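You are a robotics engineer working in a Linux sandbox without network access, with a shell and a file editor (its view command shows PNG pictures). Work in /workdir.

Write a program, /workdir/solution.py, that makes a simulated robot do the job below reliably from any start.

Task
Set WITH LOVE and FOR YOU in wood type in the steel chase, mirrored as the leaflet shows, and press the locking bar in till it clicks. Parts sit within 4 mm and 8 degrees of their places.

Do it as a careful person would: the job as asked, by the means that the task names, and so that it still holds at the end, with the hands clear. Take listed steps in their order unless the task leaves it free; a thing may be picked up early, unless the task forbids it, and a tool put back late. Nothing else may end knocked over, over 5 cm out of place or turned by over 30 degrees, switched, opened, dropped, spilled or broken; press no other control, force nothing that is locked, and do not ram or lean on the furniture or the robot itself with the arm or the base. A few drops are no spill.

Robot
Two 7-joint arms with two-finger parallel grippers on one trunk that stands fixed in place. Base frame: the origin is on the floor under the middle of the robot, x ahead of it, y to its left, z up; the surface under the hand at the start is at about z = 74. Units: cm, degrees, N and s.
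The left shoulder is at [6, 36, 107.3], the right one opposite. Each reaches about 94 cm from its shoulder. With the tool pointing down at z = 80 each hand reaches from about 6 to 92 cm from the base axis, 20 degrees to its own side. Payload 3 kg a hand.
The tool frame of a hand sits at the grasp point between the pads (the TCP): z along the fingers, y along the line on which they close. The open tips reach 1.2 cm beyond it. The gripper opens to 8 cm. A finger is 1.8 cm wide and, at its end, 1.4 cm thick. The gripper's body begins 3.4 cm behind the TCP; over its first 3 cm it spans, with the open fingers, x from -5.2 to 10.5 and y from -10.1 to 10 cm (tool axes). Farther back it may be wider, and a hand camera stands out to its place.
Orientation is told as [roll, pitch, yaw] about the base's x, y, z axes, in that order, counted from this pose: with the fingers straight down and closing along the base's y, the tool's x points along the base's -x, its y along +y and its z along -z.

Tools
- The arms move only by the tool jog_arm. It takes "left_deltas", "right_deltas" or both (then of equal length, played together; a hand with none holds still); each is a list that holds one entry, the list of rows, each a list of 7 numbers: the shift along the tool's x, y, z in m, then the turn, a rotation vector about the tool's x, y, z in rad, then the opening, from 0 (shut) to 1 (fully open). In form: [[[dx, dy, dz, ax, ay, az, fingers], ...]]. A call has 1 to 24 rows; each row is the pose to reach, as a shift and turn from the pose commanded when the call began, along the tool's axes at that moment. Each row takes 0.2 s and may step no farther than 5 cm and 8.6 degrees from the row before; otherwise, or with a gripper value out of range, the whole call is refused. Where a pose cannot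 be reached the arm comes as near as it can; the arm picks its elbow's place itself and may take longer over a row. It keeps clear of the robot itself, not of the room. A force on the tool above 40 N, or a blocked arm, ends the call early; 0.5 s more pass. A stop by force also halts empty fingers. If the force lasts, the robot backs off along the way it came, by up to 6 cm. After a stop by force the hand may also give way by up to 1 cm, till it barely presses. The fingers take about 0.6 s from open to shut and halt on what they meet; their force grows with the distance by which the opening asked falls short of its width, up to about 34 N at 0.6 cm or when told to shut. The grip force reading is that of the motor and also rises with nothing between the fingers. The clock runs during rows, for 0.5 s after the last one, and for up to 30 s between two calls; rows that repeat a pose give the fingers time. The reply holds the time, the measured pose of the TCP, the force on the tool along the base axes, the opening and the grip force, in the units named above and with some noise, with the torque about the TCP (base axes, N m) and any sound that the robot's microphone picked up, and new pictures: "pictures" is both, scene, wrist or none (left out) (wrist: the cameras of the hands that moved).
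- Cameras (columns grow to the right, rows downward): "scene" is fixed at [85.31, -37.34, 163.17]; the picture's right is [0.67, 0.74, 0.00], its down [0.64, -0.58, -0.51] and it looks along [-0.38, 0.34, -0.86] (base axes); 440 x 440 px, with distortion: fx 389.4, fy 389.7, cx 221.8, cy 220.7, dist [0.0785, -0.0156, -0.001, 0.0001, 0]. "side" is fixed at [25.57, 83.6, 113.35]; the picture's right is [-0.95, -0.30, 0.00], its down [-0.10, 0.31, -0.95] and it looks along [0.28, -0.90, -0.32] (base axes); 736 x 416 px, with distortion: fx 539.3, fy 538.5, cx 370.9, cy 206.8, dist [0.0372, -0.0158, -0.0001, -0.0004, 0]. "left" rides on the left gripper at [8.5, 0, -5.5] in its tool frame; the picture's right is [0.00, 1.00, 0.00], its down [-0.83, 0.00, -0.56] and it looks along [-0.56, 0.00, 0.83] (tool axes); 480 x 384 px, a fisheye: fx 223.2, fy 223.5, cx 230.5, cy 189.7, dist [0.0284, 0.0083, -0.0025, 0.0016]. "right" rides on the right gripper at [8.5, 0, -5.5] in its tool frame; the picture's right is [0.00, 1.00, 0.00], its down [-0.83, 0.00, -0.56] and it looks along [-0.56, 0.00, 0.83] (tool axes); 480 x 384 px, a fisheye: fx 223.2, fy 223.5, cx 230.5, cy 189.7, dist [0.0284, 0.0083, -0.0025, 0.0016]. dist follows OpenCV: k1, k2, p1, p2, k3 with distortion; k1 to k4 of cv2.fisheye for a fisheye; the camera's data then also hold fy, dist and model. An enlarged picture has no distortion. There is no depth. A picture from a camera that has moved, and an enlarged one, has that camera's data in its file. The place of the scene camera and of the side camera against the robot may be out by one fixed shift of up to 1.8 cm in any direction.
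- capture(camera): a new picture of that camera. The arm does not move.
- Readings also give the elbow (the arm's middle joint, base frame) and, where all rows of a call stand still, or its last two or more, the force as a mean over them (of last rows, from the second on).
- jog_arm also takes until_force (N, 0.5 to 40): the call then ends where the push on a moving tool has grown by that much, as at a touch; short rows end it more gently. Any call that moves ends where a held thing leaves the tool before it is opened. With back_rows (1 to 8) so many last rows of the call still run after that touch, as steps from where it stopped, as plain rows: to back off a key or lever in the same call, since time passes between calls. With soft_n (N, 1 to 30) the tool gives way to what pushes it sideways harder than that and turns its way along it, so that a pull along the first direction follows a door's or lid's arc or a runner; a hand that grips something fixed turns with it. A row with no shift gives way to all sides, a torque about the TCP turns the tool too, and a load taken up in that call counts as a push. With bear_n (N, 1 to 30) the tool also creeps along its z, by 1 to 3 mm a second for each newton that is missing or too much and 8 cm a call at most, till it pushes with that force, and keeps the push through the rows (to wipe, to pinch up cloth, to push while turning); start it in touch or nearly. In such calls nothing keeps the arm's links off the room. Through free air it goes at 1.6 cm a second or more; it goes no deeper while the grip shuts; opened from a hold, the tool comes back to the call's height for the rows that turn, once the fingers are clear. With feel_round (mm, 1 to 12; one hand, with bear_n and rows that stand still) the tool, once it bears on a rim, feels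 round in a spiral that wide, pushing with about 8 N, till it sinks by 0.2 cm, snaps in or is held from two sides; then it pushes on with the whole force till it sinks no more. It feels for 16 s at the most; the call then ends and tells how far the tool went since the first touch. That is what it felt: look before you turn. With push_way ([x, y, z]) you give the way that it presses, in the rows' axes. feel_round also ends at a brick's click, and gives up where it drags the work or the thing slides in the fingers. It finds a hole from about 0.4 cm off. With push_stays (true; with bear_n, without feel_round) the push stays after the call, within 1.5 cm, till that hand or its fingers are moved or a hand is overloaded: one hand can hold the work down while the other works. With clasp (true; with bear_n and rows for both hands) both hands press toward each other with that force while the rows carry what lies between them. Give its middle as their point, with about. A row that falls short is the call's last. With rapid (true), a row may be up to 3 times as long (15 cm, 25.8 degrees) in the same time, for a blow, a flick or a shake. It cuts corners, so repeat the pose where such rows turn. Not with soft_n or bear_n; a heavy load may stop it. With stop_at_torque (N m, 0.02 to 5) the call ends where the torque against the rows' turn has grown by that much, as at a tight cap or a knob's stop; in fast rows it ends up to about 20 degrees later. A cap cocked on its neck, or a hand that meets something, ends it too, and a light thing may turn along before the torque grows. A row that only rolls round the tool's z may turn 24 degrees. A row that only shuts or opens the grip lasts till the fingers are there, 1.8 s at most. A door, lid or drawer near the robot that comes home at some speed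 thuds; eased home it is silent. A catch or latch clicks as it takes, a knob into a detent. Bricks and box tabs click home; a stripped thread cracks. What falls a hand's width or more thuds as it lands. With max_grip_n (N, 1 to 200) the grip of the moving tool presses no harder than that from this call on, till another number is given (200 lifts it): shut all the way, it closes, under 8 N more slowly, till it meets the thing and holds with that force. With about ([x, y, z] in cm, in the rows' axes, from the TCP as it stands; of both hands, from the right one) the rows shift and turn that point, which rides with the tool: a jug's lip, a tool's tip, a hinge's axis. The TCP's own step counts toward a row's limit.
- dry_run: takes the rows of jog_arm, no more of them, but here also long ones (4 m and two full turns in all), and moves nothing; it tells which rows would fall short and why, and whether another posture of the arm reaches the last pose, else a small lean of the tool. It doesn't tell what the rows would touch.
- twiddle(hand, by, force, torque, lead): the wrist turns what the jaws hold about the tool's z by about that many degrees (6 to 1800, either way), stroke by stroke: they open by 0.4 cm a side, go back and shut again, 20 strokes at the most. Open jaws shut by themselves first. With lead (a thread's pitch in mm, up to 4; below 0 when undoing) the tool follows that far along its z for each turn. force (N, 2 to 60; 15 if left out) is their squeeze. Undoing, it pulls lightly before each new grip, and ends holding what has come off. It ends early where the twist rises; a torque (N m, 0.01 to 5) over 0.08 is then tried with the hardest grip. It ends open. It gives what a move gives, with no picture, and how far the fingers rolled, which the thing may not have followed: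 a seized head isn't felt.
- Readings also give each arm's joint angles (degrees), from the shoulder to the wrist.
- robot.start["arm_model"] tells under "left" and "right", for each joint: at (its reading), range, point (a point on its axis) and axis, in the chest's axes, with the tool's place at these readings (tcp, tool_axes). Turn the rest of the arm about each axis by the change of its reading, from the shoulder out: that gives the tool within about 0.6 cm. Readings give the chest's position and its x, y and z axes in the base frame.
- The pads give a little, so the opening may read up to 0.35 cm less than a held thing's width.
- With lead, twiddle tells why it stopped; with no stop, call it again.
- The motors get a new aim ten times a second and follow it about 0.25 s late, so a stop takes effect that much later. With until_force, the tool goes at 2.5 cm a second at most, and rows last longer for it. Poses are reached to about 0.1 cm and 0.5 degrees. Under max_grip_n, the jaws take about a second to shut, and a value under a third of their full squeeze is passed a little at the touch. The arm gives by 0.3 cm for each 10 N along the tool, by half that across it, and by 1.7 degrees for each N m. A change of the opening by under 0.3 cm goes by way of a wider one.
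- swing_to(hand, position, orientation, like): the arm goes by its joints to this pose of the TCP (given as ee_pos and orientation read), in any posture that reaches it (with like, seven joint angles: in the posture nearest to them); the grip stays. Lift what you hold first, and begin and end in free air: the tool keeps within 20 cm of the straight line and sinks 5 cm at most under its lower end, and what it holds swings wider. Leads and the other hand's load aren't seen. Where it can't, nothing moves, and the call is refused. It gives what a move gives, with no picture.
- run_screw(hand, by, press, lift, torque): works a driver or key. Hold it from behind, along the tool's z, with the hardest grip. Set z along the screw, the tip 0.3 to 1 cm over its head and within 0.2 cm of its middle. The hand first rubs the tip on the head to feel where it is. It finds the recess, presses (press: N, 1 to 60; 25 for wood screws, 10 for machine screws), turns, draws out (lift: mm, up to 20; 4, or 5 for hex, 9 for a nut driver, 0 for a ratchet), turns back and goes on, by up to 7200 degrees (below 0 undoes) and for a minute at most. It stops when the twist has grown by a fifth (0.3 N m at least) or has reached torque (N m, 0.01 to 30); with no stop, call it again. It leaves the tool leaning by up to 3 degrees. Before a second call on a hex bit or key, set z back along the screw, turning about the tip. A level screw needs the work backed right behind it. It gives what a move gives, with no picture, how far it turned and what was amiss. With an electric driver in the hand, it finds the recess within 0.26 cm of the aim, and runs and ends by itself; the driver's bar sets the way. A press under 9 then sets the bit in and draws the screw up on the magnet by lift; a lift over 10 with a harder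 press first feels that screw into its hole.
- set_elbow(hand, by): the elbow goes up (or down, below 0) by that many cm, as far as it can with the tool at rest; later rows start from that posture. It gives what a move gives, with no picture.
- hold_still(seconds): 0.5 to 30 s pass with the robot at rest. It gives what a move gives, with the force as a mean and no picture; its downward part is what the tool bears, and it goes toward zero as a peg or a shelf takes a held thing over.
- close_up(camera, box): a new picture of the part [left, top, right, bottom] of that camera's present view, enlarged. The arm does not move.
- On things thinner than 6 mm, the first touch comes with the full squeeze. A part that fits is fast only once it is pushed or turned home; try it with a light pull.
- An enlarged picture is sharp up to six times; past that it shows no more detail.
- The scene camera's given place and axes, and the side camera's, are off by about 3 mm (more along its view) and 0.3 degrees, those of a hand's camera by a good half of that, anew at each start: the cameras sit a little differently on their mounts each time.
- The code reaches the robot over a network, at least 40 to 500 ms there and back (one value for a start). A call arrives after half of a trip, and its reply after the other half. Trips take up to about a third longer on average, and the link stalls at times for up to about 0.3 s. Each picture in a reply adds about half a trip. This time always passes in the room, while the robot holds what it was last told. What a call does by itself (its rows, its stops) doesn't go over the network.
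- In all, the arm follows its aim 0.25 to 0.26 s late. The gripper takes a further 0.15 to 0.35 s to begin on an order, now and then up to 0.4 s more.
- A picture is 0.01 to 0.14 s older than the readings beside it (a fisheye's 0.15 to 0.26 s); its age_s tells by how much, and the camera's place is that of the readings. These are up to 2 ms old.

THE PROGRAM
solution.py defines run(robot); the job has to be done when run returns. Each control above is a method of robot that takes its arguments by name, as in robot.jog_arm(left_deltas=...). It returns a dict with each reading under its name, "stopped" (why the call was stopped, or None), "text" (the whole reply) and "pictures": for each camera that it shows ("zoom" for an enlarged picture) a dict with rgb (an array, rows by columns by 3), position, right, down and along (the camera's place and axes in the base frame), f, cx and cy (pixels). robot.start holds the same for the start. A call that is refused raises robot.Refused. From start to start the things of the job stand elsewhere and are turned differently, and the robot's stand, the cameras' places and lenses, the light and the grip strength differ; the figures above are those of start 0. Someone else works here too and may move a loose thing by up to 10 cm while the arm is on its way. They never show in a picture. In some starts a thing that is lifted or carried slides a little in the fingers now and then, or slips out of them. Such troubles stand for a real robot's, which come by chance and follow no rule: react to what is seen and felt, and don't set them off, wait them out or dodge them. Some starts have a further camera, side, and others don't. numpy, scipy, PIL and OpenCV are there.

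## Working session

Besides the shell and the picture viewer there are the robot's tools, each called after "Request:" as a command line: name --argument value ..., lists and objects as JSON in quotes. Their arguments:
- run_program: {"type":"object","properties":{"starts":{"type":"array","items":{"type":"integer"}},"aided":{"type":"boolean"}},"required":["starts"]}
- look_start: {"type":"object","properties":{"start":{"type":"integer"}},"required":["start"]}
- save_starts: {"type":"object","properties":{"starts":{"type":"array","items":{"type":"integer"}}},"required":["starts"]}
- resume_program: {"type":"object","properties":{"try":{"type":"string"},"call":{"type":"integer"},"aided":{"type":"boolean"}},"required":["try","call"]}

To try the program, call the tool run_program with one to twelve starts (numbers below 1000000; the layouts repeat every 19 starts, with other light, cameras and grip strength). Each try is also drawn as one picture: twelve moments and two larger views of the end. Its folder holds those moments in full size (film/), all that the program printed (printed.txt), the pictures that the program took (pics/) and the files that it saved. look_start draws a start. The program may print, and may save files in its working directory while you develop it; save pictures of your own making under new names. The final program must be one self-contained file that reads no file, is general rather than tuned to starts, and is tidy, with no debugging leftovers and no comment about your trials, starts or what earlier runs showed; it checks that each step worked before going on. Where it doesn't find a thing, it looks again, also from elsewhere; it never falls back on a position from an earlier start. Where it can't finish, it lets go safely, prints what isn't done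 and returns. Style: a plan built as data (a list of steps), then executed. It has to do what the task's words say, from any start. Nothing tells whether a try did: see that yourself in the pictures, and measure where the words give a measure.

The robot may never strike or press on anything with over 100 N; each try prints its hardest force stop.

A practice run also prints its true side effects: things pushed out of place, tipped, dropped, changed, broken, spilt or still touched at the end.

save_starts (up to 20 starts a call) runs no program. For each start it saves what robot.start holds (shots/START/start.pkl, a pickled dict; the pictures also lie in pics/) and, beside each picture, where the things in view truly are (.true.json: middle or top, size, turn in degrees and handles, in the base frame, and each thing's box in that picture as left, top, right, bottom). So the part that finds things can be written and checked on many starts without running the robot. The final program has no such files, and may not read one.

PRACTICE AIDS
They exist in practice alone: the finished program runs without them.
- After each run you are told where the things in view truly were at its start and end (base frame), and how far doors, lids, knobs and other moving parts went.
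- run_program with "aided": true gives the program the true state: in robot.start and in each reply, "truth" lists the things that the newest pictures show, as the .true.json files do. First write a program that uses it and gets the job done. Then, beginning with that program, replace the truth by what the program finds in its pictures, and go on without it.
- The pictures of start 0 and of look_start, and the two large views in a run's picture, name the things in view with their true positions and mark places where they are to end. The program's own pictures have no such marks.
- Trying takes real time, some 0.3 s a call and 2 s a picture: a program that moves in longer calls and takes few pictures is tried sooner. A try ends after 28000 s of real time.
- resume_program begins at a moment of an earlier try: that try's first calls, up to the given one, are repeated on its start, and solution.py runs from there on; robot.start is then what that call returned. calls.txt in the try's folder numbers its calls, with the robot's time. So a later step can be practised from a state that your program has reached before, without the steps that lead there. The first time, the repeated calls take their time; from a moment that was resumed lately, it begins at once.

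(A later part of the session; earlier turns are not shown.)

```bash
cd /workdir && cat src/a_base.py src/b_const.py src/c_view.py src/cc_fit.py
```

```text
import contextlib
import functools
import itertools
import re
from dataclasses import dataclass, field, replace

import cv2
import numpy as np
from scipy.optimize import linprog, minimize
from scipy.spatial.transform import Rotation

UP = np.array([0.0, 0.0, 1.0])
DOWNWARD = np.diag([-1.0, 1.0, -1.0])  # the tool's axes at orientation [0, 0, 0]


class Trouble(Exception):
    """A step did not work out; the text says how."""


def turn(axis, degrees):
    return Rotation.from_euler(axis, degrees, degrees=True).as_matrix()


def from_rotvec(vector):
    return Rotation.from_rotvec(vector).as_matrix()


def to_rotvec(matrix):
    return Rotation.from_matrix(matrix).as_rotvec()


def angle_between(a, b):
    """The turn in degrees that takes one set of axes to the other."""
    return np.degrees(np.arccos(np.clip((np.sum(a * b) - 1) / 2, -1, 1)))


def least_turn(a, b):
    """The smallest rotation that takes one direction to another."""
    return Rotation.align_vectors([b], [a])[0].as_matrix()


def wrap(degrees):
    return (degrees + 180) % 360 - 180


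def heading(vector):
    return np.degrees(np.arctan2(vector[1], vector[0]))


def unit(vector):
    return vector / np.linalg.norm(vector, axis=-1, keepdims=True)


def tool_axes(yaw, lean=0.0):
    """Fingers down at this yaw; a lean above zero raises the hand's camera."""
    return turn('z', yaw) @ DOWNWARD @ turn('y', lean)


@dataclass
class Pose:
    p: np.ndarray
    R: np.ndarray = field(default_factory=lambda: np.eye(3))

    def __matmul__(self, other):
        return Pose(self.p + self.R @ other.p, self.R @ other.R)

    def inverse(self):
        return Pose(-self.R.T @ self.p, self.R.T)

    def out(self, points):
        """Points of this frame, told in the outer frame."""
        return np.asarray(points, float) @ self.R.T + self.p

    def into(self, points):
        """Points of the outer frame, told in this frame."""
        return (np.asarray(points, float) - self.p) @ self.R

    def shifted(self, by):
        return Pose(self.p + by, self.R)

    def raised(self, by):
        return self.shifted(UP * by)

    def backed(self, by):
        """A tool pose drawn back along its fingers."""
        return self.shifted(-self.R[:, 2] * by)


def box_corners(half):
    return np.array(list(itertools.product((-1, 1), repeat=3))) * half


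# ---------------------------------------------------------------- the hand and the parts, in cm

TIP = 1.22           # the fingertips reach this far beyond the TCP
FINGER_WIDTH = 1.8
FINGER_THICKNESS = 1.4
FULL_OPENING = 8.0
WRIST = 21.0         # behind the TCP
REACH = (26, 82)     # from the shoulder to the wrist
GIVE = np.array([0.015, 0.015, 0.03])  # of the arm, for each newton along the tool's axes

# The chase's frame: origin in the middle, level with the top of its walls; x across the lines.
CHASE_INSIDE = np.array([4.42, 9.29])  # half sides
CHASE_WALL = 1.23
CHASE_DEPTH = 0.9
NOTCH_X, NOTCH_HALF, NOTCH_DEPTH = -0.94, 0.84, 0.72
MAT_BELOW, TABLE_BELOW = 1.2, 2.1      # under the top of the chase's walls
LEAFLET_HALF = np.array([16.0, 22.5, 8.0])  # up the sheet, across it, and into its stand

SPACING_BAR, LOCKING_BAR = 'spacing bar', 'locking bar'
BARS = {SPACING_BAR: ('brown', (19.9, 1.6, 1.2)), LOCKING_BAR: ('green', (18.4, 1.8, 1.2))}
KNOB_WIDTH, KNOB_HEIGHT = 1.6, 2.0

TABLE_HEIGHT = 74.0  # roughly
FAR_LINE, NEAR_LINE, LOCKING_X = 1.34, -3.08, 3.4
FAR_PLAY = (-0.2, 1.7)  # the far line is set with room for the fingers, and pushed home at the end
BELOW_RIM = 0.75     # a part that is less high over the bed has entered its slot
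CHASE_ERROR = 0.04   # the most by which its edges may typically miss the model's
MOST_SETBACKS = 6    # at one step
HOVER = 6.0          # the hand looks at a thing from this far over its hold

# Where the left hand stands to look, from the chase: offset, yaw and lean. The right is mirrored.
CHASE_STATIONS = [((-13, 12, 22), 0, 0), ((-3, 0, 13), 10, 10), ((0, 2, 14), 90, 0), ((-1, 0, 16), 90, 30), ((0, 0, 12), 170, 0)]
SURVEY_STATIONS = [((-16, 20, 22), 0), ((-5, 32, 22), 90), ((4, 22, 22), 170)]
PROOF_STATIONS = [(3, 0, 0), (-1, -5, 90)]  # x, y from the blocks that are looked at, and yaw
# Where the TCP may stand, in the tool's axes, from a block that is studied.
STUDY_OFFSETS = np.array([(3, 0, -7), (0, 0, -8), (3, 0, -12), (-2, 0, -12), (0, 0, -18)], float)


# ---------------------------------------------------------------- pictures

CUT_SCALE = 30  # pixels to the cm in a cutout

# Each material as margins that are all above zero where a pixel has its colour. red and yellow
# are log(R/G) and log(G/B), dark is minus the log brightness, all counted from the mat's colour.
MATERIALS = {
    'wood': lambda red, yellow, dark: (8 * (red + yellow - 0.2 - 0.2 * np.clip(dark, -0.45, 0)),
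                                       10 * (yellow - 1.15 * red + 0.03), 15 * (red + 0.01),
                                       3 * (1.7 - dark)),
    'brown': lambda red, yellow, dark: (10 * (red - 0.14), 10 * (1.15 * red - 0.03 - yellow),
                                        15 * yellow, 5 * (0.55 - red)),
    'green': lambda red, yellow, dark: (10 * (yellow - red - 0.13), 10 * (-red - 0.11)),
    'red': lambda red, yellow, dark: (3 * (red - 0.55), 3 * (red - 2.5 * yellow - 0.3)),
    'ink': lambda red, yellow, dark: (3 * (dark - 0.55), 4 * (0.25 - red - yellow)),
}
# The two colour channels whose difference steps up at the border of a material.
CHANNELS = {'wood': (1, 2), 'brown': (0, 1), 'green': (1, 0)}


@dataclass
class Eye:
    """What has been learnt about a hand's camera."""
    mount: Pose                      # as given, in the tool's frame
    error: Pose = field(default_factory=lambda: Pose(np.zeros(3)))
    tint: np.ndarray = field(default_factory=lambda: np.zeros(3))  # log colour of the mat


def camera_pose(picture):
    axes = np.stack([picture['right'], picture['down'], picture['along']], axis=1)
    return Pose(np.array(picture['position'], float), Rotation.from_matrix(axes).as_matrix())


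def behind_hand(lens, points, opening):
    """Whether the fingers or the palm hide points from the lens, all in the tool's frame."""
    ray, hidden = points - lens, False
    for x in (1.1, -1.1):
        share = (lens[0] - x) / np.maximum(-ray[..., 0], 1e-6)
        out = np.abs(lens[1] + ray[..., 1] * share) - opening / 2
        up = TIP - (lens[2] + ray[..., 2] * share)
        finger = (up > -0.3) & (out > -0.15) & (out < FINGER_THICKNESS + 0.4 + 0.4 * up)
        hidden = hidden | (share < 1) & (finger | (up > 3.9) & (x > 0))
    return hidden


class View:
    """A picture of a hand's camera, with its geometry and its colour maps."""

    def __init__(self, picture, eye, opening, given=None):
        self.rgb = np.asarray(picture['rgb'])
        self.eye, self.opening = eye, opening
        self.given = given or camera_pose(picture)
        self.tool = self.given @ eye.mount.inverse()
        self.focal = np.array([picture['f'], picture.get('fy', picture['f'])])
        self.centre = np.array([picture['cx'], picture['cy']])
        self.fisheye = picture['dist'] if picture.get('model') == 'fisheye' else None
        self.size = np.array(self.rgb.shape[1::-1])
        self.maps = {}

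    @property
    def pose(self):
        return self.given @ self.eye.error

    def sharpness(self, point):
        """Pixels to the cm at a point."""
        return self.focal[0] / np.linalg.norm(point - self.pose.p, axis=-1)

    def project(self, points):
        local = self.pose.into(points)
        across, depth = local[..., :2], local[..., 2:]
        if self.fisheye is None:
            return self.centre + self.focal * across / np.maximum(depth, 1e-3)
        radius = np.linalg.norm(across, axis=-1, keepdims=True) + 1e-9
        angle = np.arctan2(radius, depth)
        bent = angle * np.polyval([*self.fisheye[::-1], 1], angle ** 2)
        return self.centre + self.focal * across * bent / radius

    def shows(self, points):
        """Whether points lie in the picture, clear of the hand."""
        pixels = self.project(points)
        inside = np.all((pixels > 1) & (pixels < self.size - 2), axis=-1)
        if self.fisheye is not None:
            inside &= np.linalg.norm(pixels - self.centre, axis=-1) < 1.1 * self.focal[0]
        return inside & ~behind_hand(self.eye.mount.p, self.tool.into(points), self.opening)

    def paint(self, image, outlines, value):
        loops = [np.round(self.project(loop).clip(-2000, 2000) * 16).astype(np.int32)
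                 for loop in outlines]
        cv2.fillPoly(image, loops, value, shift=4)

    def paint_solid(self, image, corners, value):
        pixels = np.round(self.project(corners).clip(-2000, 2000) * 16).astype(np.int32)
        cv2.fillConvexPoly(image, cv2.convexHull(pixels), value, shift=4)

    def cover(self, things, rim=1):
        """A mask of the pixels that these things take, with a rim of so many pixels."""
        image = np.zeros(self.size[::-1], np.uint8)
        for thing in things:
            for pose, half in thing.boxes():
                corners = pose.out(box_corners(half))
                if self.pose.into(corners)[:, 2].min() > 0:
                    self.paint_solid(image, corners, 1)
        return cv2.dilate(image, np.ones((2 * rim + 1, 2 * rim + 1)))

    def sample(self, image, points):
        """Values of an image of this view at a two-dimensional array of points."""
        pixels = self.project(points).astype(np.float32)
        return cv2.remap(image, pixels, None, cv2.INTER_LINEAR, borderMode=cv2.BORDER_REPLICATE)

    def map(self, name):
        """How much each pixel looks like this material, from 0 to 1."""
        if name not in self.maps:
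            self.maps[name] = self.judge(name)
        return self.maps[name]

    def judge(self, name):
        if name == 'face':
            return np.maximum(self.map('ink'), self.map('red'))
        smooth = cv2.GaussianBlur(self.rgb.astype(np.float32), (0, 0), 0.7)
        logs = np.log(smooth + 6) - self.eye.tint.astype(np.float32)
        dark = -logs.mean(axis=2)
        if name == 'dark':  # not bounded: minus the brightness, that of the mat being 1
            return -np.exp(-dark)
        margins = MATERIALS[name](logs[..., 0] - logs[..., 1], logs[..., 1] - logs[..., 2], dark)
        rough = np.clip(0.5 + np.min(margins, axis=0), 0, 1)
        if self.fisheye is not None or name not in CHANNELS:
            return rough
        # Blur leaves a border half way up the step in colour.
        square, mask = np.ones((5, 5)), (rough > 0.5).astype(np.uint8)
        step = np.subtract(*(np.exp(logs[..., k]) for k in CHANNELS[name]))
        low, high = cv2.erode(step, square), cv2.dilate(step, square)
        border = (step - low) / np.maximum(high - low, 0.04)
        return np.where(cv2.erode(mask, square), 1, border * cv2.dilate(mask, np.ones((3, 3))))


class Cutout(View):
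    """The part of a view round a point, as a camera aimed there would show it."""

    def __init__(self, view, point, radius):
        camera, side = view.pose, int(2 * radius * CUT_SCALE)
        distance = np.linalg.norm(point - camera.p)
        along = (point - camera.p) / distance
        right = unit(np.cross(camera.R[:, 1], along))
        self.given = Pose(camera.p, np.stack([right, np.cross(along, right), along], axis=1))
        self.eye, self.fisheye, self.maps = Eye(None, tint=view.eye.tint), None, {}
        self.focal = np.full(2, CUT_SCALE * distance)
        self.centre, self.size = np.full(2, (side - 1) / 2), np.full(2, side)
        cells = side // 2
        half = (side / 2) * (1 - 1 / cells) / CUT_SCALE
        sheet = level_grid((0, 0), (half, half), distance, 2 * half / (cells - 1))
        sheet = self.given.out(sheet.swapaxes(0, 1))
        pixels = cv2.resize(view.project(sheet).astype(np.float32), (2 * side, 2 * side))
        self.rgb = cv2.resize(cv2.remap(view.rgb, pixels, None, cv2.INTER_LINEAR), (side, side),
                              interpolation=cv2.INTER_AREA)
        self.usable = cv2.resize(view.shows(sheet).astype(np.float32), (side, side)) > 0.99

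    @property
    def pose(self):
        return self.given

    def shows(self, points):
        pixels = np.round(self.project(points)).astype(int)
        inside = np.all((pixels > 1) & (pixels < self.size - 2), axis=-1)
        pixels = pixels.clip(0, self.size - 1)
        return inside & self.usable[pixels[..., 1], pixels[..., 0]]


def level_grid(centre, half, z, step):
    """Points of a level plane; x runs along the first index and y along the second."""
    xs, ys = (c + np.arange(-h, h + step / 2, step) for c, h in zip(centre, half))
    return np.stack([*np.meshgrid(xs, ys, indexing='ij'), np.full((len(xs), len(ys)), z)], -1)


def patches(mask, grid):
    """The points of a grid, grouped by the connected parts of a mask."""
    count, labels = cv2.connectedComponents(mask.astype(np.uint8))
    return [grid[labels == k] for k in range(1, count)]


def morph(mask, operation, width):
    disc = cv2.getStructuringElement(cv2.MORPH_ELLIPSE, (width, width))
    return cv2.morphologyEx(mask.astype(np.uint8), operation, disc) > 0


def seen_share(views, grid, test):
    """For each point, the share of the views showing it in which it passes a test."""
    shown = np.array([view.shows(grid) for view in views])
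    passed = np.array([test(view) for view in views])
    return (shown * passed).sum(0) / np.maximum(shown.sum(0), 1)


# ---------------------------------------------------------------- fitting models to edges

def edge(start, end, out, facing, spacing, trim=0.08):
    """Rows of point, tangent, the way out of the material, and two ways that face the viewer."""
    start, end = np.array(start, float), np.array(end, float)
    count = max(1, round(np.linalg.norm(end - start) / spacing))
    shares = trim + (1 - 2 * trim) * (np.arange(count) + 0.5) / count
    tangent = unit(end - start)
    return [[start + s * (end - start), tangent, out, *facing] for s in shares]


@functools.cache
def unit_box_edges(counts):
    rows, axes = [], np.eye(3)
    for a, b, c in itertools.permutations(range(3)):
        for seen, hidden in itertools.product((axes[a], -axes[a]), (axes[b], -axes[b])):
            rows += edge(seen + hidden - axes[c], seen + hidden + axes[c], hidden,
                         (seen, -hidden), 2 / counts[c])
    return np.array(rows, float)


def box_edges(half):
    """Edges of a box; each counts where it is a part of the outline."""
    rows = unit_box_edges(tuple(np.round(6 * half ** 0.6).astype(int))).copy()
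    rows[:, 0] *= half
    return rows


def outline_points(view, pose, edges):
    """The points of a model's edges that a view shows as borders, and the ways across them."""
    points = pose.out(edges[:, 0])
    tangent, out, first, second = (edges[:, k] @ pose.R.T for k in range(1, 5))
    sight = unit(view.pose.p - points)
    used = (np.sum(first * sight, 1) > 0.02) & (np.sum(second * sight, 1) > 0)
    used &= view.shows(points)
    across = unit(np.cross(tangent[used], sight[used]))
    return points[used], across * np.where(np.sum(across * out[used], 1) < 0, -1, 1)[:, None]


def probe(view, material, pose, edges, reach):
    """Looks across a model's edges for the material's border.

    Gives the edge points, the directions looked along and how far off the border was found."""
    points, across = outline_points(view, pose, edges)
    if not len(points):
        return points, across, np.zeros(0)
    step = max(0.6 / view.sharpness(pose.p), reach / 20)
    offsets = step * np.arange(-int(reach / step) - 3, int(reach / step) + 4)
    values = view.sample(view.map(material), points[:, None] + offsets[:, None] * across[:, None])
    drop, offsets = values[:, :-4] - values[:, 4:], offsets[2:-2]
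    best = np.argmax(drop / (1 + (offsets / reach) ** 2), axis=1)
    peak = drop[np.arange(len(best)), best]
    near = np.abs(np.arange(len(offsets)) - best[:, None]) <= 3
    weights = near * np.maximum(drop - 0.5 * peak[:, None], 0) + 1e-9
    found = peak > (0.1 if material == 'dark' else 0.25)
    return points[found], across[found], (weights @ offsets / weights.sum(1))[found]


def robust_solve(rows, gaps, prior_rows, prior_gaps, scale):
    """Least squares in which far-off edge points count little. Priors come ready weighted."""
    step = np.zeros(prior_rows.shape[1])
    for widen in (3, 1.5, 1):
        weights = 1 / (1 + ((gaps - rows @ step) / (scale * widen)) ** 2) / (3 * scale) ** 2
        step = np.linalg.solve(rows.T @ (rows * weights[:, None]) + prior_rows.T @ prior_rows,
                               rows.T @ (gaps * weights) + prior_rows.T @ prior_gaps)
    return step


def motion_rows(points, across, centre):
    return np.hstack([across, np.cross(points - centre, across)])


def moved(pose, step):
    return Pose(pose.p + step[:3], from_rotvec(step[3:6]) @ pose.R)


def resting(floor, slack):
    """A prior that lays a box flat on a floor, to within slack."""
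    def prior(pose, half):
        k = np.argmax(np.abs(pose.R[2]))
        tilt = np.cross(pose.R[:, k] * np.sign(pose.R[2, k]), UP)
        rows = np.zeros((3, 9))
        rows[0, 2], rows[0, 6 + k], rows[1, 3], rows[2, 4] = 1, -1, 1, 1
        return rows / slack, np.array([floor + half[k] - pose.p[2], tilt[0], tilt[1]]) / slack
    return prior


def near(anchor, shifts, turns, axes=np.eye(3)):
    """A prior that keeps a box by an anchor: within so many cm along and degrees about axes."""
    weights = np.kron(np.eye(2), axes.T) / np.r_[shifts, np.radians(turns)][:, None]

    def prior(pose, _):
        gaps = np.r_[anchor.p - pose.p, to_rotvec(anchor.R @ pose.R.T)]
        return np.hstack([weights, np.zeros((6, 3))]), weights @ gaps
    return prior


def fit_box(views, material, pose, half, reaches, prior=None, play=0.0, edges=None):
    """Fits a box to the borders of a material; its half sides may change by about play."""
    usual = half
    for reach in reaches:
        outline = box_edges(half) if edges is None else edges
        points, across, gaps = map(np.concatenate, zip(
            *(probe(view, material, pose, outline, reach) for view in views)))
        local = pose.into(points)
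        growth = np.sign(local) * (np.abs(local) > half - 1e-6) * (across @ pose.R)
        spread = np.r_[[0.6] * 3, [0.6 / half.max()] * 3, play + np.full(3, 1e-5)]
        priors, pulls = np.diag(1 / spread), np.r_[np.zeros(6), usual - half] / spread
        if prior:
            rows, wanted = prior(pose, half)
            priors, pulls = np.vstack([priors, rows]), np.r_[pulls, wanted]
        step = robust_solve(np.hstack([motion_rows(points, across, pose.p), growth]), gaps,
                            priors, pulls, reach / 5)
        pose, half = moved(pose, step), np.clip(half + step[6:], 0.55 * usual, 1.6 * usual)
    return pose, half
```

```bash
cd /workdir && cat src/d_chase.py src/f_bench.py src/g_type.py
```

```text
# ---------------------------------------------------------------- the chase

@functools.cache
def chase_edges():
    (ix, iy), rows = CHASE_INSIDE, []
    ox, oy = CHASE_INSIDE + CHASE_WALL
    floor, x, y = -CHASE_DEPTH * UP, np.eye(3)[0], np.eye(3)[1]
    for s in (1, -1):
        rows += edge((s * ox, -oy, 0), (s * ox, oy, 0), s * x, (UP, -s * x), 0.6)
        rows += edge((-ox, s * oy, 0), (ox, s * oy, 0), s * y, (UP, -s * y), 0.3)
        inner = [((s * ix, 1 - iy, 0), (s * ix, iy - 1, 0), -s * x, 0.6),
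                 ((0.7 - ix, s * iy, 0), (NOTCH_X - NOTCH_HALF, s * iy, 0), -s * y, 0.3),
                 ((NOTCH_X + NOTCH_HALF, s * iy, 0), (ix - 0.7, s * iy, 0), -s * y, 0.3)]
        for start, end, out, spacing in inner:
            rows += edge(start, end, out, (UP, -out), spacing)
            rows += edge(start + floor, end + floor, out, (UP, out), spacing)
    return np.array(rows, float)


def spot_chase(view, z):
    """A rough pose of the chase, a dark frame of known size, or None."""
    step = 0.25
    grid = level_grid((55, 0), (34, 40), z - MAT_BELOW / 2, step)
    light = np.log(view.sample(view.rgb, grid).mean(axis=2, dtype=np.float32) + 10)
    window = level_grid((0, 0), (10, 13), 0, step)
    best, pose = 0.4, None
    for yaw in range(-30, 31, 3):
        local = np.abs(window @ turn('z', yaw))[..., :2]
        off_wall = np.max(local - CHASE_INSIDE - CHASE_WALL / 2, axis=-1)
        pattern = np.where(np.abs(off_wall) < CHASE_WALL / 2, -3.0, 1.0 * (np.abs(off_wall) < 2.4))
        scores = cv2.matchTemplate(light, pattern.astype(np.float32), cv2.TM_CCOEFF_NORMED)
        if scores.max() > best:
            corner = np.array(np.unravel_index(scores.argmax(), scores.shape))
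            middle = tuple(corner + np.array(window.shape[:2]) // 2)
            best, pose = scores.max(), Pose(grid[middle] + UP * MAT_BELOW / 2, turn('z', yaw))
    return pose


def open_edges(view, chase, things):
    """The edges of the chase that none of these things hides in a view."""
    edges = chase_edges()
    return edges[view.sample(view.cover(things, 3), chase.out(edges[None, :, 0]))[0] == 0]


def shows_chase(view, chase, things):
    """Whether a view has a fair part of the chase's edges where they should be."""
    edges = open_edges(view, chase, things)
    gaps = probe(view, 'dark', chase, edges, 0.5)[2]
    return np.sum(np.abs(gaps) < 0.15) >= 0.25 * len(outline_points(view, chase, edges)[0])


def align_chase(views, chase, things):
    """Shifts the chase to where the pictures have the most contrast across its edges."""
    shifts, contrast = level_grid((0, 0), (1.6, 1.6), 0, 0.2).reshape(-1, 3), 0
    for view in views:
        points, across = outline_points(view, chase, open_edges(view, chase, things))
        if len(points):
            on_wall, off_wall = (view.sample(view.map('dark'), shifts[:, None] + points + by * across)
                                 for by in (-0.25, 0.25))
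            contrast += np.clip(on_wall - off_wall, -0.5, 0.5).sum(axis=1)
    return chase.shifted(shifts[np.argmax(contrast)]) if np.any(contrast) else chase


def fit_chase(views, chase, things, reaches, calibrate=False):
    """Fits the chase's pose, and if asked the errors of the cameras' mounts, to its edges.

    Gives the pose and the typical distance of the edges from where the model has them."""
    eyes = list({id(view.eye): view.eye for view in views}.values()) if calibrate else []
    for reach in reaches:
        rows, gaps = [], []
        for view in views:
            edges = open_edges(view, chase, things)
            points, across, found = probe(view, 'dark', chase, edges, reach)
            camera = view.pose
            own = -motion_rows(camera.into(points), across @ camera.R, 0)
            rows.append(np.hstack([motion_rows(points, across, chase.p)]
                                  + [own * (eye is view.eye) for eye in eyes]))
            gaps.append(found)
        rows, gaps = np.vstack(rows), np.concatenate(gaps)
        spread = [1, 1, 1e-4, 1e-5, 1e-5, 0.1]
        spread += [0.2, 0.2, 0.3, 0.003, 0.003, 0.003] * len(eyes)
        errors = [np.r_[eye.error.p, to_rotvec(eye.error.R)] for eye in eyes]
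        pull = -np.concatenate([np.zeros(6), *errors])
        step = robust_solve(rows, gaps, np.diag(1 / np.array(spread)), pull / spread, reach / 6)
        chase = moved(chase, step)
        for k, eye in enumerate(eyes, 1):
            eye.error = eye.error @ Pose(step[6 * k:6 * k + 3], from_rotvec(step[6 * k + 3:6 * k + 6]))
    return chase, np.median(np.abs(gaps)) if len(gaps) > 25 else np.inf


def mat_colour(view, chase):
    """The log colour of the mat round the chase."""
    grid = level_grid(chase.p[:2], CHASE_INSIDE + 5, chase.p[2] - MAT_BELOW, 0.5)
    clear = np.any(np.abs(chase.into(grid))[..., :2] > CHASE_INSIDE + 3, axis=-1) & view.shows(grid)
    return np.median(np.log(view.sample(view.rgb, grid)[clear] + 6.0), axis=0)


# ---------------------------------------------------------------- the mat, the leaflet, the bars

@dataclass(eq=False)
class Slab:
    """A box that stays where it is."""
    pose: Pose
    half: np.ndarray

    def boxes(self):
        return [(self.pose, self.half)]


def box_distance(points, pose, half):
    """How far points are from a box; below zero inside it."""
    over = np.abs(pose.into(points)) - half
    return np.linalg.norm(np.maximum(over, 0), axis=-1) + np.minimum(over.max(axis=-1), 0)


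def chase_walls(chase):
    slabs, (ix, iy) = [], CHASE_INSIDE
    for s in (1, -1):
        for middle, half in (((s * (ix + CHASE_WALL / 2), 0), (CHASE_WALL / 2, iy + CHASE_WALL)),
                             ((0, s * (iy + CHASE_WALL / 2)), (ix, CHASE_WALL / 2))):
            slabs.append(Slab(chase @ Pose(np.array([*middle, -1.0])), np.array([*half, 1.0])))
    return slabs + [Slab(chase @ Pose(-UP * (CHASE_DEPTH + 1)), np.array([ix, iy, 1.0]))]


def find_mat_and_table(views, chase):
    """Outward from the chase it gets light where the mat ends, and dark where the table does."""
    local = level_grid((0, 0), (40, 70), -TABLE_BELOW, 0.25)
    grid, off_chase = chase.out(local), np.max(np.abs(local[..., :2]) - CHASE_INSIDE, axis=-1)
    levels = seen_share(views, grid, lambda view: view.sample(
        view.map('dark') * (view.map('wood') - 1), grid))
    dull = np.median(levels[(off_chase > 3) & (off_chase < 5)])
    light = levels > (dull + np.median(levels[levels > 1.2 * dull])) / 2
    mat, table = np.zeros((2, 2, 3)) + [(0, 0, -TABLE_BELOW), (0, 0, -MAT_BELOW)]
    for k, (end, way) in itertools.product((0, 1), enumerate((-1, 1))):
        band = np.abs(local[..., 1 - k].mean(k)) < (25, 15)[k]
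        places = local[..., k].mean(1 - k) * way
        shares = light.compress(band, 1 - k).mean(1 - k)
        rim = places[(places > CHASE_INSIDE[k] + 3) & (shares > 0.35)].min(initial=40)
        mat[end, k] = way * rim
        table[end, k] = way * places[(places > rim + 2) & (shares < 0.1)].min(initial=70)
    table[0, 2], table[1] = -50, (50, table[1, 1], 50)  # the leaflet hides the far edge
    mat, table = ((chase @ Pose((low + high) / 2), (high - low) / 2) for low, high in (mat, table))
    mat = fit_box(views, 'dark', *mat, (1.5, 1.0, 0.5), resting(chase.p[2] - TABLE_BELOW, 1e-3),
                  np.array([1, 1, 0]))
    return Slab(*mat), Slab(*table)


def find_leaflet(views, chase):
    """The leaflet leans back behind the chase: the plane on which its pictures agree."""
    def plane(back, yaw, lean):
        return Pose(chase.p + (back, 0, -TABLE_BELOW), turn('z', yaw) @ turn('y', lean - 90))

    def strokes(view, points, blur):
        """The upright strokes of the print, and where the view shows them."""
        shade = cv2.GaussianBlur(view.sample(view.map('dark'), points), (0, 0), blur)
        shown = morph(view.shows(points), cv2.MORPH_ERODE, 5)
        slope = np.gradient(shade, axis=1)
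        return np.sign(slope) * np.sqrt(np.maximum(np.abs(slope) - 0.02, 0)), shown

    def likeness(guess, sheet, blur):
        layers = [strokes(view, plane(*guess).out(sheet), blur) for view in views]
        pairs = [(a * both, b * both) for (a, one), (b, other) in itertools.combinations(layers, 2)
                 for both in [one & other]]
        return sum(a * b for a, b in pairs), sum(a * a + b * b for a, b in pairs) / 2

    def misfit(guess, blur):
        shared, whole = likeness(guess, middle_part, blur)
        return -shared.sum() / (whole.sum() + 1)

    middle_part = level_grid((16, 0), (14, 18), 0, 0.6)
    guesses = itertools.product(np.arange(8, 30, 1.0), (-8, 0, 8), range(10, 55, 5))
    best = min((minimize(misfit, guess, args=(0.7,), method='Nelder-Mead', options={
        'initial_simplex': guess + np.vstack([np.zeros(3), np.diag([1, 3, 3])]), 'xatol': 0.05})
        for guess in sorted(guesses, key=lambda guess: misfit(guess, 1.5))[:4]),
        key=lambda result: result.fun)
    if best.fun > -0.5:
        return None
    sheet = level_grid((16, 0), (14, 50), 0, 0.5)
    shared, whole = (part.sum(axis=0) for part in likeness(best.x, sheet, 0.7))
    printed = np.convolve(2 * shared - whole, np.ones(int(4 * LEAFLET_HALF[1]) - 7), 'same')
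    middle = sheet[0, printed > 0.98 * printed.max(), 1].mean()
    return Slab(plane(*best.x) @ Pose(np.array([LEAFLET_HALF[0], middle, 0.3 - LEAFLET_HALF[2]])),
                LEAFLET_HALF)


@dataclass(eq=False)
class Bar:
    """Its frame: origin in the middle of its body, x along it, z up."""
    sort: str
    pose: Pose
    rivals, upright, most_misfit = (), True, 0.45

    @property
    def material(self):
        return BARS[self.sort][0]

    @property
    def half(self):
        return np.array(BARS[self.sort][1]) / 2

    def boxes(self):
        knob = [(self.pose @ Pose(UP * (self.half[2] + KNOB_HEIGHT / 2)),
                 np.array([KNOB_WIDTH, KNOB_WIDTH, KNOB_HEIGHT]) / 2)]
        return [(self.pose, self.half)] + knob * (self.sort == LOCKING_BAR)

    def outlines(self):
        """Where its colour may end: round its body or, if the sides gleam, round its top."""
        body = box_edges(self.half)
        top = body[body[:, 3, 2] == 1]
        top[:, 4] = UP
        return body, top

    def fitted(self, views, reaches, prior=None):
        poses = (fit_box(views, self.material, self.pose, self.half, reaches, prior, edges=edges)[0]
                 for edges in self.outlines())
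        return min((replace(self, pose=pose) for pose in poses), key=lambda bar: bar.misfit(views))

    def misfit(self, views):
        """The share of its outline in these views that isn't where its colour ends."""
        met, expected = np.zeros((2, 2))
        for view, (k, edges) in itertools.product(views, enumerate(self.outlines())):
            gaps = probe(view, self.material, self.pose, edges, 0.4)[2]
            met[k] += np.sum(np.abs(gaps) < 0.08 + 0.7 / view.sharpness(self.pose.p))
            expected[k] += len(outline_points(view, self.pose, edges)[0])
        return 1 - np.max(met / np.maximum(expected, 30))


def spot_bar(sort, views, grid):
    """The bar of this sort, roughly, if it lies among the points of a grid."""
    material, (length, width, _) = BARS[sort]
    share = seen_share(views, grid, lambda view: view.sample(view.map(material), grid))
    step = grid[1, 0, 0] - grid[0, 0, 0]
    for part in sorted(patches(morph(share > 0.55, cv2.MORPH_CLOSE, int(3 / step)), grid),
                       key=len, reverse=True):
        middle, sides, angle = cv2.minAreaRect(part[:, :2].astype(np.float32))
        if 0.75 * length < max(sides) < 1.2 * length and min(sides) < 2.5 * width:
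            yaw = angle if sides[0] > sides[1] else angle + 90
            return Bar(sort, Pose(np.array([*middle, np.median(part[:, 2])]), turn('z', yaw)))
    return None


# ---------------------------------------------------------------- the wood type

# A block's frame: origin in the middle of its body, y toward the letter's top, z out of its face.
BLOCK_DEPTH, BODY_HEIGHT, SPACE_HEIGHT, RELIEF = 2.5, 2.12, 2.0, 0.18
SPACE, HEART = 'space', 'heart'
HALF_TURN_ALIKE = ('H', 'I', 'O', 'S', SPACE)


def both_sides(*right_half):
    return [*right_half, *((-x, y) for x, y in reversed(right_half) if x)]


# Each sort's width and the outlines of its face as it prints, in tenths of a mm.
SORTS = {
    SPACE: (139, []),
    HEART: (209, [both_sides((0, 58), (14, 76), (39, 86), (71, 80), (89, 55), (88, 20), (71, -8),
                             (28, -48), (0, -82))]),
    'A': (239, [both_sides((66, 103), (101, -103), (32, -103), (22, -69)),
                both_sides((0, 70), (24, -40))]),
    'E': (189, [[(-75, 103), (71, 103), (71, 67), (-4, 67), (-4, 21), (68, 21), (68, -13),
                 (-4, -13), (-4, -67), (75, -67), (75, -103), (-75, -103)]]),
    'F': (189, [[(-75, 103), (75, 103), (75, 67), (0, 67), (0, 27), (71, 27), (71, -8), (0, -8),
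                 (0, -103), (-75, -103)]]),
    'H': (219, [both_sides((20, 27), (20, 103), (91, 103), (91, -103), (20, -103), (20, -8))]),
    'I': (129, [both_sides((36, 103), (36, -103))]),
    'L': (189, [[(-76, 103), (-4, 103), (-4, -70), (76, -70), (76, -103), (-76, -103)]]),
    'O': (219, [both_sides((31, 103), (78, 88), (92, 58), (92, -58), (78, -88), (31, -103)),
                both_sides((0, 75), (20, 58), (20, -58), (0, -75))]),
    'R': (209, [[(-87, 103), (53, 103), (86, 79), (85, 30), (64, 7), (81, -17), (81, -103),
                 (17, -103), (17, -7), (-16, -7), (-16, -103), (-87, -103)],
                [(-16, 72), (22, 66), (22, 27), (-16, 22)]]),
    'S': (199, [[(-49, 101), (42, 101), (79, 73), (76, 43), (22, 46), (0, 75), (-24, 46), (73, -8),
                 (86, -55), (53, -102), (-44, -102), (-81, -75), (-83, -30), (-23, -33), (-2, -80),
                 (27, -41), (-74, 23), (-87, 67)]]),
    'T': (199, [both_sides((82, 103), (82, 67), (36, 67), (36, -103))]),
    'U': (219, [both_sides((0, -74), (20, -57), (20, 103), (92, 103), (92, -55), (77, -90),
                           (31, -102))]),
    'V': (219, [both_sides((0, -45), (28, 103), (92, 103), (50, -103))]),
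    'W': (319, [both_sides((30, 103), (54, -33), (77, 103), (141, 103), (104, -103), (21, -103),
                           (0, 3))]),
    'Y': (209, [both_sides((0, 28), (22, 103), (87, 103), (34, -29), (32, -103))]),
}
QUARTER_TURNS = Rotation.create_group('O').as_matrix().round()


@functools.cache
def body_half(sort):
    return np.array([SORTS[sort][0] / 100, BLOCK_DEPTH,
                     SPACE_HEIGHT if sort == SPACE else BODY_HEIGHT]) / 2


@functools.cache
def face_outlines(sort):
    """The mirrored outlines at the foot of the relief, each with the wood to its right."""
    loops = []
    for k, outline in enumerate(SORTS[sort][1]):
        loop = np.array([(-x / 100, y / 100, body_half(sort)[2]) for x, y in outline])
        anticlockwise = np.cross(loop, np.roll(loop, -1, axis=0))[:, 2].sum() > 0
        loops.append(loop if anticlockwise == (k == 0) else loop[::-1])
    return loops


@functools.cache
def block_edges(sort):
    """Where the wood ends: at the body's outline and against the relief."""
    rows = list(box_edges(body_half(sort)))
    for loop in face_outlines(sort):
        for start, end in zip(loop, np.roll(loop, -1, axis=0)):
            inward = np.cross(UP, unit(end - start))
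            rows += edge(start, end, inward, (UP, -inward), 0.35, 0.15)
            rows += edge(start + UP * RELIEF, end + UP * RELIEF, inward, (UP, inward), 0.35, 0.15)
    return np.array(rows, float)


@dataclass(eq=False)
class Block:
    sort: str
    pose: Pose
    rivals: tuple = ()  # other guesses at it that the pictures don't rule out
    is_studied: bool = False
    is_staged: bool = False
    material, most_misfit = 'wood', 0.2

    @property
    def half(self):
        return body_half(self.sort)

    @property
    def upright(self):
        return self.pose.R[2, 2] > 0.8

    def boxes(self):
        relief = UP * RELIEF / 2 * (self.sort != SPACE)
        return [(self.pose @ Pose(relief), self.half + relief)]

    def labels(self, view):
        """A picture of it: 1 where wood shows, 2 where the relief does."""
        image = np.zeros(view.size[::-1], np.uint8)
        behind = self.pose.into(view.pose.p)[2] < self.half[2]
        if not behind:
            view.paint_solid(image, self.pose.out(box_corners(self.half)), 1)
        for rise in np.linspace(0, RELIEF, 3):
            view.paint(image, [self.pose.out(loop + UP * rise)
                               for loop in face_outlines(self.sort)], 2)
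        if behind:
            view.paint_solid(image, self.pose.out(box_corners(self.half)), 1)
        return image

    def gain(self, views):
        """The area, in square cm, in which these cutouts bear it out, less where they don't."""
        total = 0.0
        for view in views:
            labels = self.labels(view) * view.usable
            total += (2 * view.map('wood')[labels == 1] - 1).sum()
            total += (view.map('red' if self.sort == HEART else 'ink')[labels == 2] - 0.5).sum()
        face_down = self.sort != SPACE and self.pose.R[2, 2] < -0.8  # it looks like a space
        return total / CUT_SCALE ** 2 - 0.5 * face_down

    def misfit(self, views):
        """The share of wrong pixels in it and in a band round it."""
        wrong = area = 0
        for view in views:
            labels = self.labels(view)
            counted = (cv2.dilate(labels, np.ones((9, 9))) > 0) & view.usable
            wrong += np.sum(((view.map('wood') > 0.5) != (labels == 1)) & counted)
            area += np.sum((labels > 0) & view.usable)
        return wrong / area if area > 2 * CUT_SCALE ** 2 else 1.0

    def is_misread(self, views):
        """Whether these cutouts clearly show another sort, or this one another way up."""
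        return any(not same_way_up(guess, self) and guess.gain(views) > self.gain(views) + 0.3
                   for guess in read_box(views, self.pose, self.half))

    def fitted(self, views, reaches, prior=None):
        pose, _ = fit_box(views, 'wood', self.pose, self.half, reaches, prior,
                          edges=block_edges(self.sort))
        return replace(self, pose=pose)


def same_way_up(a, b):
    """Whether two guesses at one block come to the same, given the sort's symmetry."""
    cosines = np.sum(a.pose.R * b.pose.R, axis=0)
    if a.sort == SPACE:
        cosines = np.abs(cosines)
    elif a.sort in HALF_TURN_ALIKE:
        cosines[:2] = np.abs(cosines[:2])
    return a.sort == b.sort and cosines.min() > 0.8


def cutouts(views, point, others):
    """The sharpest part round a point from each standpoint, with the other things masked."""
    best, around = {}, point + box_corners(np.ones(3))
    for view in views:
        shown, standpoint = view.shows(around).sum(), tuple(view.given.p.round())
        sharpness = min(view.sharpness(point), CUT_SCALE)
        if shown >= 5 and sharpness > 16 and shown * sharpness > best.get(standpoint, (0,))[0]:
            best[standpoint] = shown * sharpness, view
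    parts = [Cutout(view, point, 3.3) for _, view in list(best.values())[-5:]]
    for part in parts:
        part.usable &= part.cover(others) == 0
    return parts


def box_gain(views, pose, half):
    """The area of wood that a box covers in these cutouts, less that of the ground."""
    gain = 0.0
    for view in views:
        wood = view.map('wood')
        ground = 1 - np.maximum(wood, view.map('face'))
        gain += (wood - ground)[(view.cover([Slab(pose, half)], 0) > 0) & view.usable].sum()
    return gain


def guess_box(views, seed, tilted):
    """The box of about a block's size that best fits the wood round a seed on the floor."""
    shapes = [(yaw, np.full(3, 1.1)) for yaw in range(0, 90, 30)]
    shapes += [(yaw, np.array([1.5, 1.1, 1.1])) for yaw in range(15, 180, 45)]
    tilts = [(22, way) for way in range(0, 360, 90)] if tilted else [(0, 0)]
    boxes = []
    for (yaw, half), (tilt, way) in itertools.product(shapes, tilts):
        pose = Pose(seed + UP * (1.4 if tilt else 1.1),
                    turn('z', yaw + way) @ turn('x', tilt) @ turn('z', -way))
        box = fit_box(views, 'wood', pose, half, (0.9, 0.7),
                      None if tilt else resting(seed[2], 0.07), 0.3)
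        boxes.append(fit_box(views, 'wood', *box, (0.5, 0.3, 0.2), None, 0.2))
    return max(boxes, key=lambda box: box_gain(views, *box))


def read_box(views, pose, half):
    """Guesses at which sort a box is and which way up, with the best for each side as its face."""
    guesses = [Block(sort, Pose(pose.p, pose.R @ axes)) for sort in SORTS for axes in QUARTER_TURNS
               if np.abs(np.abs(axes) @ body_half(sort) - half).max() < 0.25
               and (sort != SPACE or (pose.R @ axes)[2, 2] > -0.5)]
    best = []
    for guess in sorted(guesses, key=lambda guess: -guess.gain(views)):
        new_side = all(guess.pose.R[:, 2] @ other.pose.R[:, 2] < 0.8 for other in best)
        if new_side or len(best) < 6 and not any(same_way_up(guess, other) for other in best):
            best.append(guess)
    return [guess.fitted(views, (0.25, 0.15, 0.1)) for guess in best]


def identify(views, seed):
    """The block that stands at a seed on the floor, or None if none fits these cutouts."""
    if len(views) < 2:
        return None
    ranked = []
    for tilted in (False, True):
        ranked += [(guess.gain(views), guess)
                   for guess in read_box(views, *guess_box(views, seed, tilted))]
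        ranked.sort(key=lambda pair: -pair[0])
        if ranked and ranked[0][1].misfit(views) < 0.09:
            break
    if not ranked or ranked[0][1].misfit(views) > 0.2:
        return None
    top, best = ranked[0]
    return replace(best, rivals=tuple(guess for gain, guess in ranked
                                      if gain > top - 0.25 and not same_way_up(guess, best)))


def block_votes(views, grid, shown, known):
    """How much each point of a grid looks like the inside of a block that isn't known yet."""
    solid, fresh = [], []
    for view in views:
        taken, wood = view.cover(known), view.map('wood')
        filled = cv2.morphologyEx(np.maximum(wood, taken), cv2.MORPH_CLOSE, np.ones((3, 3)))
        solid.append(view.sample(np.maximum(filled, view.map('face')), grid))
        fresh.append(view.sample(wood * (1 - taken), grid))
    count = shown.sum(0)
    votes = np.where(shown, solid, 1).min(0) * (shown * fresh).sum(0) / np.maximum(count, 1)
    return cv2.GaussianBlur(votes * (count >= 2), (0, 0), 2)
```

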